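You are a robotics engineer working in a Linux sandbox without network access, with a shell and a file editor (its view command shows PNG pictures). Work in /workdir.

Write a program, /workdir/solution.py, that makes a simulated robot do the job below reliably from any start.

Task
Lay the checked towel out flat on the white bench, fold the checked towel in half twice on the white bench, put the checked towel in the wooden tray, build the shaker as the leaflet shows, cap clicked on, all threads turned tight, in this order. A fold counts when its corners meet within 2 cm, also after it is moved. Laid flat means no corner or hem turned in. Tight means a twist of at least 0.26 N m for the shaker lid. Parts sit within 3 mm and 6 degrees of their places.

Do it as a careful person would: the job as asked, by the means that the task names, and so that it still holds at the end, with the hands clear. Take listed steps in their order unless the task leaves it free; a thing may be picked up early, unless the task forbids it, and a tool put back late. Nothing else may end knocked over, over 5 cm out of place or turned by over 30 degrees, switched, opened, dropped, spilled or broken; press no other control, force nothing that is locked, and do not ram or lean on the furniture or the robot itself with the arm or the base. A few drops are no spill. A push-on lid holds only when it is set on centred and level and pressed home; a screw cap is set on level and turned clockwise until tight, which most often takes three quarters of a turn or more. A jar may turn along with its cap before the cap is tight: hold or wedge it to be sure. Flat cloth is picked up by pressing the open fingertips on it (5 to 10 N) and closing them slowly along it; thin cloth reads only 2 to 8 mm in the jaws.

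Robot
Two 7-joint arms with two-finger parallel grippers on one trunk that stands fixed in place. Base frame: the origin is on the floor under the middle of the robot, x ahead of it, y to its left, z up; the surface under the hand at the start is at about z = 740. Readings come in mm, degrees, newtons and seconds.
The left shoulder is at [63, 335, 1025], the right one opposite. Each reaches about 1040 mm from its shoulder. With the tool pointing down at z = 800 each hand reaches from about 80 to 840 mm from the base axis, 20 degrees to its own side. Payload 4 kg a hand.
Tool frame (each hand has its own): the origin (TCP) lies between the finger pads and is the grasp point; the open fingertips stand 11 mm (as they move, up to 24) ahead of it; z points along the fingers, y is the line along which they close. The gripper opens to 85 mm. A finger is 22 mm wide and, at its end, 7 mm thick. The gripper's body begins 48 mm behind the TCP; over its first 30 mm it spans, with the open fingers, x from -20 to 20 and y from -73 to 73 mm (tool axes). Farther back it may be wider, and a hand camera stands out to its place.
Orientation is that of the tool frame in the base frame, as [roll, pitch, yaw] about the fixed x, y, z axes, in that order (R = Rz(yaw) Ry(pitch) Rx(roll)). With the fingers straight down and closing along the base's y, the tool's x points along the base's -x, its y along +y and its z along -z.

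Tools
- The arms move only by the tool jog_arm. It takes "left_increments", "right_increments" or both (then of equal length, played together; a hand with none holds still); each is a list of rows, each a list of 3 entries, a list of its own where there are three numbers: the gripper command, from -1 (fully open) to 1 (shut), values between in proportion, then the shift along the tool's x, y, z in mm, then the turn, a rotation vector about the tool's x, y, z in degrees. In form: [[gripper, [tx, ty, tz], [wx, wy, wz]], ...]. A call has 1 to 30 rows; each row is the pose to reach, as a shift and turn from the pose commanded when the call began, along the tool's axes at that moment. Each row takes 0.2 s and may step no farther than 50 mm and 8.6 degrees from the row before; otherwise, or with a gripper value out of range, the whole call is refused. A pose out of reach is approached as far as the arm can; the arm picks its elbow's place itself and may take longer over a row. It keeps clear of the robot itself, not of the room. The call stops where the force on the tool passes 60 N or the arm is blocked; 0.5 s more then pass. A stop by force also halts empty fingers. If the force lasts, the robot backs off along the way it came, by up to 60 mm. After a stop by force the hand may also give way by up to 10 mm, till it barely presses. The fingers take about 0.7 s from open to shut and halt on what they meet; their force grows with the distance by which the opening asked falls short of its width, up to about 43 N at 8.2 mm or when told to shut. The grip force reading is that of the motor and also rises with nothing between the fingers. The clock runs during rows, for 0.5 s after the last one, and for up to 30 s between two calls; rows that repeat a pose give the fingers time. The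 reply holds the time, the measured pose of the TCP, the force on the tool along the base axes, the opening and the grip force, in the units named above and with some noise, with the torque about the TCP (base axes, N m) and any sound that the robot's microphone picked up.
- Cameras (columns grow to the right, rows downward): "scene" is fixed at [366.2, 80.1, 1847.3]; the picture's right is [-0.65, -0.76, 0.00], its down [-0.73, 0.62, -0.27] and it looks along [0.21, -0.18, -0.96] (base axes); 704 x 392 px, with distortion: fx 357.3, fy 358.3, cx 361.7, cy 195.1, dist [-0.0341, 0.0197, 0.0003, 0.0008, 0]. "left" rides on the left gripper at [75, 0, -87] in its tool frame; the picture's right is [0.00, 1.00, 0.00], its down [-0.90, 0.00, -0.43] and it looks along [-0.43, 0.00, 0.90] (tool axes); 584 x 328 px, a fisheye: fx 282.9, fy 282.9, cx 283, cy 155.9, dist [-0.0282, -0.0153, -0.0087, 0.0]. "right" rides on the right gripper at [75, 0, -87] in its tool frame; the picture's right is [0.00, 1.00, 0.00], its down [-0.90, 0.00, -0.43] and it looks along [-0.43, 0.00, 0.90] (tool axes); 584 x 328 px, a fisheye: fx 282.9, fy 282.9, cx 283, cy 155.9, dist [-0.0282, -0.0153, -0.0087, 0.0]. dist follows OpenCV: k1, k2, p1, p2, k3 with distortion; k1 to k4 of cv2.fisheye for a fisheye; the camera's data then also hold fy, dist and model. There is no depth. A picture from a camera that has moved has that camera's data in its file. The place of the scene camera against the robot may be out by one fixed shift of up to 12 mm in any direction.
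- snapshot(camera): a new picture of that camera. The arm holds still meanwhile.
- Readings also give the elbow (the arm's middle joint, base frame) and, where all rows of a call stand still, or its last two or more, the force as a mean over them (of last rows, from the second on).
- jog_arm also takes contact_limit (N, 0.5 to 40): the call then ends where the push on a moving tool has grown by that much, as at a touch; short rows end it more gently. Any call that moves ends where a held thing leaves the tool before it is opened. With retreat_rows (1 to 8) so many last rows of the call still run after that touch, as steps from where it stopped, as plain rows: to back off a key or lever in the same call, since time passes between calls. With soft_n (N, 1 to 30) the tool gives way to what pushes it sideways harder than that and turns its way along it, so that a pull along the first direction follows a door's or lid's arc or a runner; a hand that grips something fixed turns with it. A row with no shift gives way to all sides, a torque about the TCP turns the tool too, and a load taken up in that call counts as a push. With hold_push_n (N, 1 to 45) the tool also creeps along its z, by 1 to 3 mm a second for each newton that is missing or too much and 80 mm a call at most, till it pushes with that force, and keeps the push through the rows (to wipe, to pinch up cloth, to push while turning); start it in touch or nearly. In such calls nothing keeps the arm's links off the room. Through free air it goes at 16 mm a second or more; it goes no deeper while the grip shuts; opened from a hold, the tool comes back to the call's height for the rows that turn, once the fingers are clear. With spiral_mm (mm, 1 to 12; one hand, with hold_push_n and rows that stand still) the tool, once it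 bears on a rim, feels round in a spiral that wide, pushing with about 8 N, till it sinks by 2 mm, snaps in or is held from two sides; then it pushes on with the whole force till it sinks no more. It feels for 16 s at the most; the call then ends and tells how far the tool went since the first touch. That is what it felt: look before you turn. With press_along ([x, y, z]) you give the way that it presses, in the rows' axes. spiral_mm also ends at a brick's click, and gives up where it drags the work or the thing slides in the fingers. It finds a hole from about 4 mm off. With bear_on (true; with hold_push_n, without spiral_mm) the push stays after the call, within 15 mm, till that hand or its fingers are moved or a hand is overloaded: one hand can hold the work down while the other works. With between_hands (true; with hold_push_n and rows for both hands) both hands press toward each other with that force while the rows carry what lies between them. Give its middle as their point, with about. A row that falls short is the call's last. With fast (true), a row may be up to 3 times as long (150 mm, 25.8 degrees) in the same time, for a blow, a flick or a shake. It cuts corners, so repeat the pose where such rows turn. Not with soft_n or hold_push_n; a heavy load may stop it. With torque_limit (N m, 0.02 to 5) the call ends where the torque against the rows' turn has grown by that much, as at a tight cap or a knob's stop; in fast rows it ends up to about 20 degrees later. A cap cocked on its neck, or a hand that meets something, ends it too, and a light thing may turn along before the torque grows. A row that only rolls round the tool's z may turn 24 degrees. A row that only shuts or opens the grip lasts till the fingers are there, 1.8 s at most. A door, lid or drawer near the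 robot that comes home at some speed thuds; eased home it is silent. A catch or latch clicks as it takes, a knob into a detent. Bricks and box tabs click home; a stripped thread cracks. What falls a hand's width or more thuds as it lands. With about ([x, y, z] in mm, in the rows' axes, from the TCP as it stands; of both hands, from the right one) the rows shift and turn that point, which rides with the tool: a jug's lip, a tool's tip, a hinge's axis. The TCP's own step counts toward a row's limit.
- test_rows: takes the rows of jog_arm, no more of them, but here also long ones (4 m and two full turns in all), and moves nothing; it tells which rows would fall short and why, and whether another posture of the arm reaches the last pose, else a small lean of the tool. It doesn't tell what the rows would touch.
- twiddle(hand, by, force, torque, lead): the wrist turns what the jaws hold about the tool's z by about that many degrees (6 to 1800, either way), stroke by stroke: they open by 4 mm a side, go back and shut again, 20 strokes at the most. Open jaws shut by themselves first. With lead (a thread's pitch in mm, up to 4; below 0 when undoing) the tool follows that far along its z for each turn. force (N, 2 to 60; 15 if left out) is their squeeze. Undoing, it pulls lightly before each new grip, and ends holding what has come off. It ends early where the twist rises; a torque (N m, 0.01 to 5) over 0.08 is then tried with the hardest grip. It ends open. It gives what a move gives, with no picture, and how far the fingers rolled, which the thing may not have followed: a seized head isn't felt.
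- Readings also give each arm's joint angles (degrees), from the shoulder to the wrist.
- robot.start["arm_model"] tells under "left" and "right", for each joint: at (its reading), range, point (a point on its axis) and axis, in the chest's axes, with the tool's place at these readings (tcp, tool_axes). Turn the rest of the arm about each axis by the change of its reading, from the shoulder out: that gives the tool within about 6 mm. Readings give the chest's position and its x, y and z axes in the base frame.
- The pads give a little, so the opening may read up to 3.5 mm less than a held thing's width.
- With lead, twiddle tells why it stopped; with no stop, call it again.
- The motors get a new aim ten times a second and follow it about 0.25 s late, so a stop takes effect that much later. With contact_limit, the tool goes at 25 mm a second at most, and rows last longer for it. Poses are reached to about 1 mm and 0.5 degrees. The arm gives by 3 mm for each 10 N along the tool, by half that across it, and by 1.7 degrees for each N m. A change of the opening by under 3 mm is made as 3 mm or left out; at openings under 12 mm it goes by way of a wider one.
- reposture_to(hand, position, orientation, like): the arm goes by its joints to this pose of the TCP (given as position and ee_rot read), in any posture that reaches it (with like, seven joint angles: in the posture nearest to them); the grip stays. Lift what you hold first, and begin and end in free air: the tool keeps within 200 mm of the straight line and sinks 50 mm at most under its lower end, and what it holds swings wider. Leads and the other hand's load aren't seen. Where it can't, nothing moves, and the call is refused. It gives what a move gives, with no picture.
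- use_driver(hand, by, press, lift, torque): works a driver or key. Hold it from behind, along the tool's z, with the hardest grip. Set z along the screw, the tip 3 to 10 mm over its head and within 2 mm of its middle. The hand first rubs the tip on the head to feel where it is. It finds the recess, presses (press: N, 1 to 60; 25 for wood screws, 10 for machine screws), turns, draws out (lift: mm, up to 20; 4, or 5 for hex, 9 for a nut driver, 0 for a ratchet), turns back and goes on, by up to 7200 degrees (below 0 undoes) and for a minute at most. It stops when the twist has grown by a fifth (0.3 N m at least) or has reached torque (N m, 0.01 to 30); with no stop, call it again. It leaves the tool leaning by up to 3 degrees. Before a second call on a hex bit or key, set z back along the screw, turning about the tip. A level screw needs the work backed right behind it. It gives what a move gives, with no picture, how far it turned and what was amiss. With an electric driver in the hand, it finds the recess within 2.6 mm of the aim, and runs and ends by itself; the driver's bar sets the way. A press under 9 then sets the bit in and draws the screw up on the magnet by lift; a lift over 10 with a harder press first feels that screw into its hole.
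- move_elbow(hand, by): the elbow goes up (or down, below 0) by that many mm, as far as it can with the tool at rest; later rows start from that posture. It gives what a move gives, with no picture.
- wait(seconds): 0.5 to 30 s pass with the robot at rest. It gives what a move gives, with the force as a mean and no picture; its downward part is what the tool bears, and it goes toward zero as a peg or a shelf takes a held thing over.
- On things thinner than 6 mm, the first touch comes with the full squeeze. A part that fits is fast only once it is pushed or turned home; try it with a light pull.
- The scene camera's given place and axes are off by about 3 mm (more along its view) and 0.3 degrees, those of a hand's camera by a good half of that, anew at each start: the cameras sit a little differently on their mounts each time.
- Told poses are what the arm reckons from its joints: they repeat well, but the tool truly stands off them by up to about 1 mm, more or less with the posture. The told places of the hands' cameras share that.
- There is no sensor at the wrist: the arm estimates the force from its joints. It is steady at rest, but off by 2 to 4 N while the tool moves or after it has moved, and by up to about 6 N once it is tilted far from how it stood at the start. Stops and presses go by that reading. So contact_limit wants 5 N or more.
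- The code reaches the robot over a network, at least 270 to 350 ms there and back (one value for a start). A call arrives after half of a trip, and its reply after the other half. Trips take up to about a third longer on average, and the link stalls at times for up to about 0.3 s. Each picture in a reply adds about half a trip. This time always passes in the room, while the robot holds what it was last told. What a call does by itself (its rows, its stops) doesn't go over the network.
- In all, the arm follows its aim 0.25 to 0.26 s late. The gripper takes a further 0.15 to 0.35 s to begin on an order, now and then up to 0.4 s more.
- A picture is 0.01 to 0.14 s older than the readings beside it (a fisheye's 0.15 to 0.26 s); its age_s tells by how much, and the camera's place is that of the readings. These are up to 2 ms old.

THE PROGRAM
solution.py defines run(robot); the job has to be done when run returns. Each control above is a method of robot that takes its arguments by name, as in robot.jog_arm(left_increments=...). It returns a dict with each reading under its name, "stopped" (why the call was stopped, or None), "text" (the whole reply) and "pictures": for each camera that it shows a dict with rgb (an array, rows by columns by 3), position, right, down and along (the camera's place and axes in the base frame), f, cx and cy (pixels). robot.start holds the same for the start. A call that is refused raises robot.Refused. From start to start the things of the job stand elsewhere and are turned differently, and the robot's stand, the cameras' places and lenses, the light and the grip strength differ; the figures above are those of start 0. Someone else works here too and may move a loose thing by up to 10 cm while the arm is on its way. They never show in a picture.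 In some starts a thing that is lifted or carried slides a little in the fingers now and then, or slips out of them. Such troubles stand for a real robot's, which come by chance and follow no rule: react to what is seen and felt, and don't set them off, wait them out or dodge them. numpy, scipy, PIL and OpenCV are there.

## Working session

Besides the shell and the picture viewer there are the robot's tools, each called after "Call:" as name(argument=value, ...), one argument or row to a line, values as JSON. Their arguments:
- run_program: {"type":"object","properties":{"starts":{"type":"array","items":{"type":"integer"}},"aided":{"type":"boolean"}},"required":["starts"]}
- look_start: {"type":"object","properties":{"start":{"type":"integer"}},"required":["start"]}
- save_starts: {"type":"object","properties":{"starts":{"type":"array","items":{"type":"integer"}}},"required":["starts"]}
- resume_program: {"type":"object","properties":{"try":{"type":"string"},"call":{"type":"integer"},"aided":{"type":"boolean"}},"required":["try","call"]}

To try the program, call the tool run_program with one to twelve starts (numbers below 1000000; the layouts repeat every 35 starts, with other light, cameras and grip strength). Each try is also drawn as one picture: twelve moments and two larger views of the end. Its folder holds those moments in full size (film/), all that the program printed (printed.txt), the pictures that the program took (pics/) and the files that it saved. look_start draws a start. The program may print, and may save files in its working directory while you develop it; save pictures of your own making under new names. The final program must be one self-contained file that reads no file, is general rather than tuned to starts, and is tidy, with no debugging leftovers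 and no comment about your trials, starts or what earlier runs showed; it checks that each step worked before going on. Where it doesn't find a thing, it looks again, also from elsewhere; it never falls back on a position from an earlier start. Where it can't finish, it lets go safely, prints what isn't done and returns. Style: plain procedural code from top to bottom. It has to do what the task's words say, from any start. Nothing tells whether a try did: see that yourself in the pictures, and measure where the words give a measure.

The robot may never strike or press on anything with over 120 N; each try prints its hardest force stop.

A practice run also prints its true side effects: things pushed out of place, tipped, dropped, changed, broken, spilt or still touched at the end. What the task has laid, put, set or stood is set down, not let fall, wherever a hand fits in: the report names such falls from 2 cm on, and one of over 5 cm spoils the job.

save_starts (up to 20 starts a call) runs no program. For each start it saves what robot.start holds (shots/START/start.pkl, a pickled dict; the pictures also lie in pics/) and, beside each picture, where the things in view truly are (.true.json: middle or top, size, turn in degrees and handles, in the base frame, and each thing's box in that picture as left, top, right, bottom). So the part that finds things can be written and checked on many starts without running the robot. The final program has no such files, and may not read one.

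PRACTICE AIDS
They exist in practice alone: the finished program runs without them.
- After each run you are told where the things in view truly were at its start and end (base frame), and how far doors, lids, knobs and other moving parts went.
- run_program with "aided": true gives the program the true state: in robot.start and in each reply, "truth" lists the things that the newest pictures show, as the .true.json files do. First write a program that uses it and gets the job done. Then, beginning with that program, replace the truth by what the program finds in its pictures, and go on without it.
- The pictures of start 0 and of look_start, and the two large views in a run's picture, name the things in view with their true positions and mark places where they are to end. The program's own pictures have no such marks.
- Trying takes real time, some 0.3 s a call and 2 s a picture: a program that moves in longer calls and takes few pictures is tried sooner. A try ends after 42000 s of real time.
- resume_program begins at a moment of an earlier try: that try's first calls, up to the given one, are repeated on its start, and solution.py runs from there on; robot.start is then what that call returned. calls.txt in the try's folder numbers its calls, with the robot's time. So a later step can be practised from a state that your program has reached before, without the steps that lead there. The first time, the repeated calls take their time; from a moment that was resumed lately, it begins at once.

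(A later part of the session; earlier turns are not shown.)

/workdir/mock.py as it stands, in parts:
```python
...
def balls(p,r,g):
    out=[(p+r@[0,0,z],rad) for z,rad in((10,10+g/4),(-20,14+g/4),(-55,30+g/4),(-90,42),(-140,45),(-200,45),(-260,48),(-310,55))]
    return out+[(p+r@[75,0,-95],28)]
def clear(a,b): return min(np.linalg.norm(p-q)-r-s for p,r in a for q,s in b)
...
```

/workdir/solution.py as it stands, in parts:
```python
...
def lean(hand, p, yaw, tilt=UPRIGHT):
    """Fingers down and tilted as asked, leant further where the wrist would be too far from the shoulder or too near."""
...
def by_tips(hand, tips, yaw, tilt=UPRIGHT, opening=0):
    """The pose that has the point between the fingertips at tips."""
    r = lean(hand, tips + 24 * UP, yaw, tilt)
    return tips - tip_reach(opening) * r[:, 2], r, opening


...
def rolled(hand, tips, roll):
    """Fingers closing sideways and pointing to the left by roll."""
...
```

```bash
cd /workdir && cat src/a_motion.py && cat mock.py && cat mock2.py && cat src/z_dev.py
```

```text
"""Lays the towel flat, folds it twice, puts it in the tray and builds the shaker. Units: mm, degrees, newtons."""
import math
import re

import cv2
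import numpy as np
from scipy.optimize import least_squares, minimize
from scipy.spatial.transform import Rotation

TOP = 740.0
UP = np.array([0.0, 0.0, 1.0])
HANDS = ("left", "right")
SHOULDER = {"left": np.array([63.0, 335.0, 1025.0]), "right": np.array([63.0, -335.0, 1025.0])}
UPRIGHT = (0, 0, 0)

now = {}    # the robot, its last reply, what it has heard, and the opening last asked of each hand
aim = {}    # the yaw and tilt with which each hand carries the cloth
scene = {}  # what the cameras have found


class Trouble(Exception):
    """A step has not worked."""


# ---------------------------------------------------------------- geometry

def unit(v):
    return np.array(v, float) / np.linalg.norm(v)


def heading(angle):
    return np.array([math.cos(math.radians(angle)), math.sin(math.radians(angle)), 0.0])


def bearing(v):
    return math.degrees(math.atan2(v[1], v[0]))


def left_of(v):
    return np.array([-v[1], v[0]])


def turn(vector):
    return Rotation.from_rotvec(np.asarray(vector, float), degrees=True).as_matrix()


def turn_vector(r):
    return Rotation.from_matrix(r).as_rotvec(degrees=True)


def down(yaw):
    """Fingers straight down, with the hand's camera on the side that yaw points to."""
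    return turn(UP * yaw) @ np.diag([1.0, -1.0, -1.0])


def yaw_across(direction, near):
    """The yaw nearest to near at which the fingers close along this direction."""
    return (bearing(direction) - near) % 180 - 90 + near


def tip_reach(opening):
    """How far the fingertips stand ahead of the TCP."""
    return math.sqrt(57 ** 2 - (opening / 2 - 5.5) ** 2) - 33


def wrist_span(hand, p, r):
    return np.linalg.norm(p - 309.5 * r[:, 2] - SHOULDER[hand])


def lean(hand, p, yaw, tilt=UPRIGHT):
    """Fingers down and tilted as asked, leant further where the wrist would be too far from the shoulder or too near."""
    axis, r, angle = heading(bearing(p - SHOULDER[hand]) - 90), turn(tilt) @ down(yaw), 0.0
    while wrist_span(hand, p, turn(axis * angle) @ r) > 720 and angle < 75:
        angle += 0.5
    while wrist_span(hand, p, turn(axis * angle) @ r) < 290 and angle > -45:
        angle -= 0.5
    return turn(axis * angle) @ r


def by_tips(hand, tips, yaw, tilt=UPRIGHT, opening=0):
    """The pose that has the point between the fingertips at tips."""
    r = lean(hand, tips + 24 * UP, yaw, tilt)
    return tips - tip_reach(opening) * r[:, 2], r, opening


def by_finger(point, r, opening, side):
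    """The pose that has the tip of one finger at this point; the other lies to this side along the tool's y."""
    return point - r[:, 2] * tip_reach(opening) + side * r[:, 1] * opening / 2, r, opening


def rolled(hand, tips, roll):
    """Fingers closing sideways and pointing to the left by roll."""
    for pitch in np.arange(0, 30.5, 0.5):
        tilt = turn([roll, 0, 0]) @ turn([0, pitch, 0])
        r = tilt @ down(0)
        if wrist_span(hand, tips - 24 * r[:, 2], r) >= 296:
            break
    return lean(hand, tips + 24 * UP, 0, turn_vector(tilt))


def line(p0, r0, p, r, opening, step=45, count=1):
    """The poses along a straight way, in at least count rows."""
    w = turn_vector(r @ r0.T)
    count = max(count, math.ceil(np.linalg.norm(p - p0) / step), math.ceil(np.linalg.norm(w) / 7.5))
    return [(p0 + (p - p0) * k / count, turn(w * k / count) @ r0, opening) for k in range(1, count + 1)]


def tool_pose(hand, angles):
    model = now["robot"].start["arm_model"][hand]
    r, p = np.eye(3), np.array(now["robot"].start["chest position"], float)
    for axis, point, at, angle in zip(model["axis"], model["point"], model["at"], angles):
        step = turn(unit(axis) * (angle - at))
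        p, r = p + r @ (point - step @ point), r @ step
    return r @ model["tcp"] + p, r @ np.array(model["tool_axes"]).T


def upright_posture(hand, p, r):
    """Joint angles for this pose with the elbow up."""
    model = now["robot"].start["arm_model"][hand]
    limits = np.array(model["range"])

    def miss(angles):
        position, orientation = tool_pose(hand, angles)
        return np.r_[position - p, 5 * turn_vector(orientation @ r.T), 0.05 * angles[2]]
    best = None
    for roll in (0, 110, -110):
        first = [bearing(p - SHOULDER[hand]) * model["axis"][0][2], 25, 0, 85, 0, 70, roll]
        fit = least_squares(miss, first, bounds=(limits[:, 0] + 3, limits[:, 1] - 3), max_nfev=40)
        if best is None or fit.cost < best.cost - 0.1:
            best = fit
        if best.cost < 0.05:
            break
    return best.x


# ---------------------------------------------------------------- readings and motion

def pos(hand):
    return np.array(now["reply"][hand + "_position"], float)


def rot(hand):
    return Rotation.from_euler("xyz", now["reply"][hand + "_ee_rot"], degrees=True).as_matrix()


def tip(hand, opening=0):
    return pos(hand) + tip_reach(opening) * rot(hand)[:, 2]


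def gap(hand):
    return now["reply"][hand + "_finger_gap"]


def here(hand, opening, shift=(0, 0, 0)):
    return pos(hand) + shift, rot(hand), opening


def call(control, **arguments):
    """Runs one of the robot's controls, and gives the reason why it stopped, or an empty text."""
    now["reply"] = reply = getattr(now["robot"], control)(**arguments)
    log_reply(control, arguments, reply)  #dev
    now["heard"] += "".join(re.findall(r"heard:.*", reply["text"]))
    stopped = reply["stopped"] or ""
    if "blocked" in stopped or "passed its limit" in stopped:
        raise Trouble("an arm met something on its way")
    return stopped


def rows_to(hand, path):
    p0, r0 = pos(hand), rot(hand)
    return [[float(np.clip(1 - opening / 42.5, -1, 1)), (r0.T @ (p - p0)).tolist(), turn_vector(r0.T @ r).tolist()]
            for p, r, opening in path]


def play(paths, **options):
    """Takes one hand or both through lists of (position, orientation, opening). Gives the reason for a stop."""
    fine = {hand: [here(hand, 0)] for hand in paths}
    for poses in zip(*paths.values()):
        count = max(len(line(*fine[hand][-1][:2], *pose, 48)) for hand, pose in zip(paths, poses))
        for hand, pose in zip(paths, poses):
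            fine[hand] += line(*fine[hand][-1][:2], *pose, 48, count)
    stopped = call("jog_arm", **{hand + "_increments": rows_to(hand, path[1:31]) for hand, path in fine.items()}, **options)
    now.update({hand: path[:31][-1][2] for hand, path in fine.items()})
    done = int(re.search(r"row (\d+)|$", stopped)[1] or 30)
    still_held = "left the tool" in stopped and all(gap(hand) > 0.4 for hand in paths)
    rest = {hand: path[done + 1:] for hand, path in fine.items() if path[done + 1:]}
    if stopped and not still_held:
        return stopped
    return play(rest, **options) if rest else ""


def move(hand, p, r=None, opening=None, step=45, **options):
    r, opening = rot(hand) if r is None else r, now[hand] if opening is None else opening
    return play({hand: line(pos(hand), rot(hand), np.array(p, float), r, opening, step)}, **options)


def glide(goals):
    """Straight ways for one hand or both, ending together."""
    play({hand: [goal] for hand, goal in goals.items()})


def swing(hand, p, r):
    """Goes to a pose by the joints, and ends with the elbow up."""
    p = np.array(p, float)
    try:
        call("reposture_to", hand=hand, position=p.tolist(), like=upright_posture(hand, p, r).tolist(),
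             orientation=Rotation.from_matrix(r).as_euler("xyz", degrees=True).tolist())
    except now["robot"].Refused:
        log("    >> REFUSED swing", hand, p.round())  #dev
        move(hand, p, r)


def jaws(hand, opening):
    play({hand: [here(hand, opening)]})


def sink(hand, z, limit=6):
    """Goes gently down to this height. Tells whether it touched something on the way."""
    return "changed by" in move(hand, np.r_[pos(hand)[:2], z], step=2.5, contact_limit=limit)


def bear(paths, newtons, **options):
    """Presses with this force over and above what the hands read in free air."""
    idle = np.mean([now["reply"][hand + "_force"][2] for hand in paths])
    return play(paths, hold_push_n=float(np.clip(newtons + idle, max(4, newtons - 3), min(45, newtons + 8))), **options)


def downward(hand):
    return (-rot(hand)[2]).tolist()
import sys,os,pickle,numpy as np,importlib.util,traceback
sys.path.insert(0,'/workdir')
from scipy.spatial.transform import Rotation as Rot
from lib0 import loadpic,truth
import ov
class Refused(Exception): pass
def balls(p,r,g):
    out=[(p+r@[0,0,z],rad) for z,rad in((10,10+g/4),(-20,14+g/4),(-55,30+g/4),(-90,42),(-140,45),(-200,45),(-260,48),(-310,55))]
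    return out+[(p+r@[75,0,-95],28)]
def clear(a,b): return min(np.linalg.norm(p-q)-r-s for p,r in a for q,s in b)
class Mock:
    Refused=Refused
    def __init__(s,start,m):
        s.m=m;s.start=pickle.load(open(f'/workdir/shots/{start}/start.pkl','rb'));s.r={k:v for k,v in s.start.items() if k not in('pictures','arm_model')}
        s.r['text']='';s.r['stopped']=None;s.start['truth']=s.r['truth']=list(truth(start).values());s.pics={};b=truth(start)['white bench']['top'];s.r['truth'].append(dict(name='shaker leaflet',centre=[b[0]+190,b[1]-300,850],yaw=-90))
    def ik(s,h):
        p=np.array(s.r[h+'_position']);r=Rot.from_euler('xyz',s.r[h+'_ee_rot'],degrees=True).as_matrix()
        q,c=s.m.posture(h,p,r)
        if c>3: print('  reach?',h,np.round(p),round(c,1),np.round(q),traceback.extract_stack()[-4].name,traceback.extract_stack()[-5].name)
        s.r[h+'_joint angles']=list(q);s.r[h+'_elbow']=list(s.m.forward(h,q)[2][3])
    def out(s): return dict(s.r)
    def jog_arm(s,left_increments=None,right_increments=None,**kw):
        if left_increments and right_increments: assert len(left_increments)==len(right_increments)
        cur={h:(np.array(s.r[h+'_position']),Rot.from_euler('xyz',s.r[h+'_ee_rot'],degrees=True)) for h in('left','right')};best=999
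        for k in range(len(left_increments or right_increments)):
            B=[]
            for h,rows in(('left',left_increments),('right',right_increments)):
                p,r=cur[h];g=s.r[h+'_finger_gap']
                if rows: p,r,g=p+r.apply(rows[k][1]),r*Rot.from_rotvec(rows[k][2],degrees=True),(1-rows[k][0])*42.5
                B.append(balls(p,r.as_matrix(),g))
            best=min(best,clear(*B))
        if best<25: print('  CLOSE',round(best),[f.name+str(f.lineno) for f in traceback.extract_stack()[-6:-1]])
        for h,rows in(('left',left_increments),('right',right_increments)):
            if not rows: continue
            assert len(rows)<=30
            p=np.array(s.r[h+'_position']);r=Rot.from_euler('xyz',s.r[h+'_ee_rot'],degrees=True)
            t0,w0=np.zeros(3),Rot.identity()
            for g,t,w in rows:
                W=Rot.from_rotvec(w,degrees=True);d=(w0.inv()*W).as_rotvec(degrees=True)
                k=3 if kw.get('fast') else 1
                if np.linalg.norm(t-t0)>50*k or np.linalg.norm(d)>(24 if np.hypot(*d[:2])<1e-3 else 8.6*k): print('  REFUSED',h,np.linalg.norm(t-t0),d,[f.name+str(f.lineno) for f in traceback.extract_stack()[-5:-1]])
                t0,w0=np.array(t),W
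            s.r[h+'_position']=list(p+r.apply(t0));s.r[h+'_ee_rot']=list((r*w0).as_euler('xyz',degrees=True))
            s.r[h+'_finger_gap']=max(4.0,(1-g)*42.5);s.r[h+'_finger_force']=30;s.ik(h)
        s.r['t']+=0.2*len(left_increments or right_increments)+0.9
        return s.out()
    def reposture_to(s,hand,position,orientation,like=None):
        if like is not None: s.r['t']+=1+np.abs(np.array(like)-s.r[hand+'_joint angles']).max()/20;s.r[hand+'_joint angles']=like
        s.r[hand+'_position']=position;s.r[hand+'_ee_rot']=orientation;s.ik(hand);return s.out()
    def move_elbow(s,**k): return s.out()
    def wait(s,**k): return s.out()
    def twiddle(s,**k): return s.out()
    def snapshot(s,camera): s.r['t']+=0.6;return dict(pictures={camera:s.pics.get(camera) or s.start['pictures'][camera]},truth=s.r['truth'])
if __name__=='__main__':
    run=os.path.abspath(sys.argv[1]);st=int(run.split('start')[-1])
    os.chdir('/tmp/w');sp=importlib.util.spec_from_file_location('m','/workdir/solution.py');m=importlib.util.module_from_spec(sp);sp.loader.exec_module(m)
    R=Mock(st,m);T=[t for t in ov.tws(run) if t[0] in('start','l1','flat','f1')];P=dict(zip([t[0] for t in T],zip(T,ov.pairs(run))))
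    look=m.look
    def lk(c,tag,z=1000):
        if tag in P:
            t,(a,b)=P[tag];R.pics=dict(left=loadpic(a),right=loadpic(b))
            for q in R.r['truth']:
                if q['name']=='checked towel': q['own_corners']=t[2].astype(float);q['lies_open']=t[3]
        return look(c,tag,z)
    m.look=lk
    if len(sys.argv)>2: m.which=lambda r:int(sys.argv[2])
    m.init(R);m.main(R);print('ok t',round(R.r['t']))
import sys,os,pickle,json,numpy as np,importlib.util,traceback,warnings
sys.path.insert(0,'/workdir')
from scipy.spatial.transform import Rotation as Rot
from lib0 import loadpic,truth
import ds
from mock import balls,clear,Refused
class Mock:
    Refused=Refused
    def __init__(s,start,m,runs):
        s.m=m;s.start=pickle.load(open(f'/workdir/shots/{start}/start.pkl','rb'));s.r={k:v for k,v in s.start.items() if k not in('pictures','arm_model')}
        s.r['text']='';s.r['stopped']=None;s.I=[d for r in runs for d in ds.items(r)];s.k={}
    def st(s): return [f.name for f in traceback.extract_stack()]
    def where(s): return [f.name+str(f.lineno) for f in traceback.extract_stack()[:-2] if f.name not in('play','move','call','ik','jog_arm')][-3:]
    def ik(s,h):
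        p=np.array(s.r[h+'_position']);r=Rot.from_euler('xyz',s.r[h+'_ee_rot'],degrees=True).as_matrix()
        w=s.m.wrist_span(h,p,r)
        if not 262<w<724: print('  reach?',h,np.round(p),round(w),s.where())
    def jog_arm(s,left_increments=None,right_increments=None,**kw):
        json.dumps([left_increments,right_increments,kw]);s.r['stopped']=None;s.r['text']='';S=s.st()
        if left_increments and right_increments: assert len(left_increments)==len(right_increments)
        cur={h:(np.array(s.r[h+'_position']),Rot.from_euler('xyz',s.r[h+'_ee_rot'],degrees=True)) for h in('left','right')};best=999
        for k in range(len(left_increments or right_increments)):
            B=[]
            for h,rows in(('left',left_increments),('right',right_increments)):
                p,r=cur[h];g=s.r[h+'_finger_gap']
                if rows: p,r,g=p+r.apply(rows[k][1]),r*Rot.from_rotvec(rows[k][2],degrees=True),(1-rows[k][0])*42.5
                B.append(balls(p,r.as_matrix(),g))
            best=min(best,clear(*B))
        if best<25: print('  CLOSE',round(best),s.where())
        for h,rows in(('left',left_increments),('right',right_increments)):
            if not rows: continue
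            assert len(rows)<=30
            p,r=cur[h];t0,w0=np.zeros(3),Rot.identity()
            for g,t,w in rows:
                W=Rot.from_rotvec(w,degrees=True);d=(w0.inv()*W).as_rotvec(degrees=True)
                if np.linalg.norm(t-t0)>50 or np.linalg.norm(d)>8.6: print('  REFUSED',h,np.linalg.norm(t-t0),d,s.where())
                t0,w0=np.array(t),W
            q=p+r.apply(t0)
            if 'sink' in S and 'drop_in' not in S: q[2]+=10 if 'grasp' in S else 6;s.r['stopped']='stopped in row 3 (right hand): the force on the tool changed by as much as was asked'
            if 'click_on' in S and 'hold_push_n' in kw: s.r['text']='heard: snap'
            s.r[h+'_position']=list(q);s.r[h+'_ee_rot']=list((r*w0).as_euler('xyz',degrees=True))
            g=(1-g)*42.5
            if g<1:
                g=3.0 if "put_in_tray" not in S else 4.5
                fr=[f for f,_ in traceback.walk_stack(None) if 'name' in f.f_locals and f.f_locals['name'] in s.m.PARTS]
                if fr: g=s.m.PARTS[fr[0].f_locals['name']][0]
                if 'stand_bottle' in S: g=60
            s.r[h+'_finger_gap']=g;s.r[h+'_finger_force']=30;s.ik(h)
        s.r['t']+=0.2*len(left_increments or right_increments)+0.9
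        return dict(s.r)
    def reposture_to(s,hand,position,orientation,like=None):
        json.dumps([position,orientation,like]);s.r['stopped']=None
        s.r['t']+=1+np.abs(np.array(like)-s.r[hand+'_joint angles']).max()/20;s.r[hand+'_joint angles']=like
        e=np.linalg.norm(s.m.tool_pose(hand,like)[0]-position)
        if e>3: print('  ik miss',e,s.where())
        s.r[hand+'_position']=position;s.r[hand+'_ee_rot']=orientation;s.ik(hand);return dict(s.r)
    def move_elbow(s,**k): return dict(s.r)
    def twiddle(s,**k): json.dumps(k);return dict(s.r,text='fingers rolled: 700.0',stopped='the twist at the wrist rose to the torque asked for')
    def snapshot(s,camera):
        s.r['t']+=0.6;tag=s.m.DEV['tag'];I=s.I;S=s.st();d=None
        def at(t,o=0):
            k=[i for i,d in enumerate(I) if d['tag']==t]
            return I[k[0]+o] if k else None
        if 'look_at_tray' in S: d=at('stowed')
        elif tag in('start','l1','flat','f1') and 'look_down' in S: d=at(tag,-1 if camera=='left' else 0)
        elif 'take_left_side' in S and camera=='right': d=at('c shut',1)
        elif tag=='f2 top': d=at(tag,0 if camera=='left' else 1)
        elif tag=='f2 pull': d=at('f2 laid',0 if camera=='left' else 1)
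        elif tag=='packet': d=at('f2',1) if camera=='right' else at('stowed')
        elif tag=='survey':
            A=[d for d in I if d['name']];s.k[tag]=s.k.get(tag,-1)+1;d=A[s.k[tag]%2] if A else None
        elif tag.startswith('close'):
            A=[d for d in I if d['name'] and s.m.SHORT[d['name']]==tag[6:]]
            d=min(A,key=lambda d:np.linalg.norm(loadpic(d['f'])['position'][:2]-[75,0]-s.r['right_position'][:2])) if A else None
        return dict(pictures={camera:loadpic(d['f']) if d else s.start['pictures'][camera]})
if __name__=='__main__':
    runs=[os.path.abspath(r) for r in sys.argv[2:]];st=int(runs[0].split('start')[-1])
    os.makedirs('/tmp/w',exist_ok=True);os.chdir('/tmp/w');sp=importlib.util.spec_from_file_location('m','/workdir/solution.py');m=importlib.util.module_from_spec(sp);sp.loader.exec_module(m)
    R=Mock(st,m,runs)
    if sys.argv[1]=='towel':
        m.TOWEL_ONLY=True;pp=m.prepared
        def wide(pic,o):
            p=pp(pic,o)
            if 'look_down' in R.st(): p['free']=p['free']|(np.indices(p['free'].shape)[0]<215)
            return p
        m.prepared=wide;m.look_at_tray=lambda g:m.scene['tray']
    else:
        spot=m.spot;m.spot=lambda pic,name,c,*a,**k:(np.array(c),2.) if m.DEV['tag'].startswith('close') and np.linalg.norm(c-m.side_place())<5 else spot(pic,name,c,*a,**k)
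        bp=m.bottle_pose;m.bottle_pose=lambda pics,c,*a:(np.r_[c,815],0,0) if np.linalg.norm(c-m.scene['work'])<5 else bp(pics,c,*a)
        def go(steps):
            T=truth(st);o=np.array(T['white bench']['top'][:2]);t=T['linen tray']
            m.scene.update(middle=o-[133,317],edge=o[0]-350,foot=lambda y:o[0]+90+0*y,tray=(np.array(t['top'][:2]),t['yaw']+90))
            R.r['left_position']=[500,250,1000];m.build_shaker()
        m.dev_run=go
    m.run(R);print('ok t',round(R.r['t']))


import time, traceback
LOG = open("log.txt", "w")
DEV = dict(n=0, pics=0, tag="", t0=time.time())
SHORT = {"wire mixing ball": "ball", "strainer": "strainer", "carry ring": "ring", "shaker lid": "lid", "spout cap": "cap", "shaker bottle": "bottle"}


class Cap(BaseException):
    pass


def log(*a):
    print(*a, file=LOG, flush=True)


def log_reply(control, arguments, reply):
    DEV["n"] += 1
    if reply["t"] > CAP:
        raise Cap()
    who = [f.name for f in traceback.extract_stack()[:-2] if f.name not in ("play", "move", "call")][-2:]
    for h in HANDS:
        if arguments.get("hand") == h or h + "_increments" in arguments:
            log(DEV["n"], "t", reply["t"], h[0], reply[h + "_position"], [round(v) for v in reply[h + "_ee_rot"]], "F", reply[h + "_force"], "gap", reply[h + "_finger_gap"], reply[h + "_finger_force"], "q", [round(v) for v in reply[h + "_joint angles"]], "el", [round(v) for v in reply[h + "_elbow"]], "/".join(who), reply["stopped"] or "")
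    for text in reply["text"].split("\n"):
        if text and not text.startswith(("t:", "left_", "right_", "chest", "left joints allow", "right joints allow", "hardest", "stops so far", "stopped")):
            log("    !!", text)


def mark(tag):
    DEV["tag"] = tag


def log_snap(hand, reply):
    DEV["n"] += 1
    log(DEV["n"], "snap", hand, gap(hand), DEV["tag"])
    for t in reply.get("truth", []):
        if t["name"] == "checked towel":
            log("   TW", DEV["tag"], DEV["n"], [[int(a) for a in c] for c in t["own_corners"]], t["lies_open"], t["top_z"])
        elif t["name"] in SHORT:
            log("   AT", SHORT[t["name"]], t["centre"], t["tilt"], t["yaw"], t["foot_top_z"])
        elif t["name"] == "linen tray":
            log("   TR", t["top"], t["yaw"] + 90)


def tw(tag, hand):
    mark(tag)
    snap(hand)
    mark("")


def which(robot):
    st = robot.start
    v = np.array(st["left_position"][:2] + st["right_position"][:2] + list(st["pictures"]["scene"]["position"]) + list(st["pictures"]["right"]["position"]) + list(st["pictures"]["left"]["position"]))
    s = min(TAB, key=lambda s: np.linalg.norm(np.array(TAB[s]) - v))
    return s if np.linalg.norm(np.array(TAB[s]) - v) < 2 else None


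def dump_towel():
    p = np.array([scene["edge"] + 200, scene["middle"][1] - 280, 1000])
    rise(); swing("right", p, lean("right", p, 0))
    p = np.r_[scene["middle"] + [0, 100], 1000]
    move("left", np.r_[max(pos("left")[0], 380), pos("left")[1], 960]); swing("left", p, lean("left", p, -90)); jaws("left", 85)
    outline = towel_outline([snap("left")], scene["middle"], 330)
    if outline is not None and outline.mean(0)[1] < tray_rim(0, 500):
        c = outline[np.linalg.norm(outline - outline.mean(0), axis=1).argmin()]
        pinch({"left": (c, -90)}, 60)
        sweep({"left": np.r_[c, 1130]}, 9)
        sweep({"left": np.r_[scene["tray"][0] + [0, 60], 1130]}, 9)
        sweep({"left": np.r_[scene["tray"][0] + [0, 40], 830]}, 8)
        let_go(["left"], 50, 160)


def trials(name, offsets):
    grip = None
    for off in offsets:
        if grip is None:
            grip = grasp(name)
            if not bring(name, grip, scene["work"]):
                grip = None
                continue
        work = scene["work"]
        scene["work"] = work + off
        ok = seat(name, grip)
        scene["work"] = work
        log("    >> TRIAL", name, off, ok)
        if ok:
            z = TOP + SEATS[name][0] + grip[2] + 0.3
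            play({"right": [(np.r_[work + grip[:2], z], rot("right"), 72)] * 4 + [(np.r_[work + grip[:2], z], rot("right"), 0)] * 5})
            if off is offsets[-1]:
                jaws("right", 72); rise(); del loose[name]
                return
            move("right", pos("right") + 45 * UP, step=10)
        else:
            rise(TOP + 190 + grip[2])
            set_down(name, grip, side_place())
            grip = None


def trial_run(v):
    stand_bottle()
    fit("strainer", set_on)
    true_up_camera()
    for name in ("ring", "lid"):
        if v.get(name):
            trials(name, v[name])


def dev_run(steps):
    s = which(now["robot"])
    v = VARIANTS.get(s, {})
    globals().update(v)
    log("    >> variant", s, v)
    try:
        try:
            if v.get("SKIP"):
                make_room(find_scene())
                raise Trouble("skipped")
            for name, step in steps[:4]:
                log("    >> STEP", name, now["reply"]["t"])
                step()
        except Trouble as e:
            log("    !! TROUBLE", e, [f.name for f in traceback.extract_tb(e.__traceback__)])
            print("TROUBLE", e)
            if not v.get("SKIP"):
                tw("trouble", "left"); snap("right")
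                let_go_safely()
            if not TOWEL_ONLY:
                dump_towel()
        if not TOWEL_ONLY:
            log("    >> STEP shaker", now["reply"]["t"])
            trial_run(v) if v.get("ring") or v.get("lid") else build_shaker()
        log("    >> STEP end", now["reply"]["t"])
    except Cap:
        log("    !! CAP")
    except Exception as e:
        log("    !! EXC", traceback.format_exc())
        print("EXC", traceback.format_exc().split("\n")[-2][:100])
        let_go_safely()
```

```bash
cd /workdir && cat > /tmp/d1.py <<'E'
import sys,os,importlib.util,numpy as np,math
sys.path.insert(0,'/workdir');os.chdir('/tmp/w')
from mock import balls,clear
sp=importlib.util.spec_from_file_location('m','/workdir/solution.py');m=importlib.util.module_from_spec(sp);sp.loader.exec_module(m)
TOP=740
for LIFT in (7,70,100,125):
  for roll in (-28,-15,-5):
    out=[]
    for bx,by in ((580,110),(580,160),(580,210),(630,110),(630,210),(680,260),(630,260),(700,160)):
        edge=bx-350;y=by-306+157
        tips=np.array([edge-16,y-35,TOP+7])+[201-math.sqrt(207**2-1.05*LIFT**2),-0.22*LIFT,LIFT-7]
        r=m.rolled('left',tips,roll);L=balls(tips-24*r[:,2],r,3)
        sq=np.array([edge+190,y-5])
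        p=np.r_[sq+[0,-10],TOP+120];c1=clear(L,balls(p,m.lean('right',p,0),80))
        c2=min(clear(L,balls(*m.by_tips('right',np.r_[sq+[-10,-34+g/2],TOP+z],0,(0,0,0),g))) for g,z in((44,9),(44,50),(13,9)))
        out.append((round(c1),round(c2)))
    print(LIFT,roll,out)
E
python3 /tmp/d1.py; python3 mock2.py towel runs/029_start20 2>&1 | tail -30
```

```text
7 -28 [(74, 59), (60, 40), (50, 27), (77, 62), (63, 43), (69, 51), (56, 35), (77, 62)]
7 -15 [(69, 57), (69, 57), (60, 43), (69, 57), (69, 57), (69, 57), (60, 44), (69, 57)]
7 -5 [(68, 57), (68, 57), (68, 57), (68, 57), (68, 57), (68, 57), (68, 57), (68, 57)]
70 -28 [(48, 43), (39, 34), (23, 18), (48, 43), (40, 35), (47, 42), (30, 25), (48, 43)]
70 -15 [(47, 42), (47, 42), (47, 42), (47, 42), (47, 42), (47, 42), (47, 42), (47, 42)]
70 -5 [(49, 42), (49, 42), (49, 42), (49, 42), (49, 42), (49, 42), (49, 42), (49, 42)]
100 -28 [(37, 28), (37, 28), (21, 15), (37, 28), (37, 28), (37, 28), (27, 20), (37, 28)]
100 -15 [(39, 27), (39, 27), (39, 27), (39, 27), (39, 27), (39, 27), (39, 27), (39, 27)]
100 -5 [(44, 29), (44, 29), (44, 29), (44, 29), (44, 29), (44, 29), (44, 29), (44, 29)]
125 -28 [(25, 10), (25, 10), (23, 8), (25, 10), (25, 10), (25, 10), (25, 10), (25, 10)]
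125 -15 [(23, 10), (23, 10), (23, 10), (23, 10), (23, 10), (23, 10), (23, 10), (23, 10)]
125 -5 [(28, 13), (28, 13), (28, 13), (28, 13), (28, 13), (28, 13), (28, 13), (28, 13)]
  CLOSE 19 ['dev_run1727', 'fold_along972', 'take_left_side943']
  CLOSE -1 ['dev_run1727', 'fold_along972', 'take_left_side946']
  CLOSE -12 ['fold_along972', 'take_left_side952', 'scoop645']
  CLOSE -12 ['fold_along972', 'take_left_side952', 'scoop646']
  CLOSE -11 ['take_left_side952', 'scoop650', 'bear225']
  CLOSE -12 ['take_left_side952', 'scoop651', 'clamp583']
  CLOSE -4 ['fold_along981', 'flap978', 'carry920']
TROUBLE the towel does not lie well inside the tray
ok t 238
```

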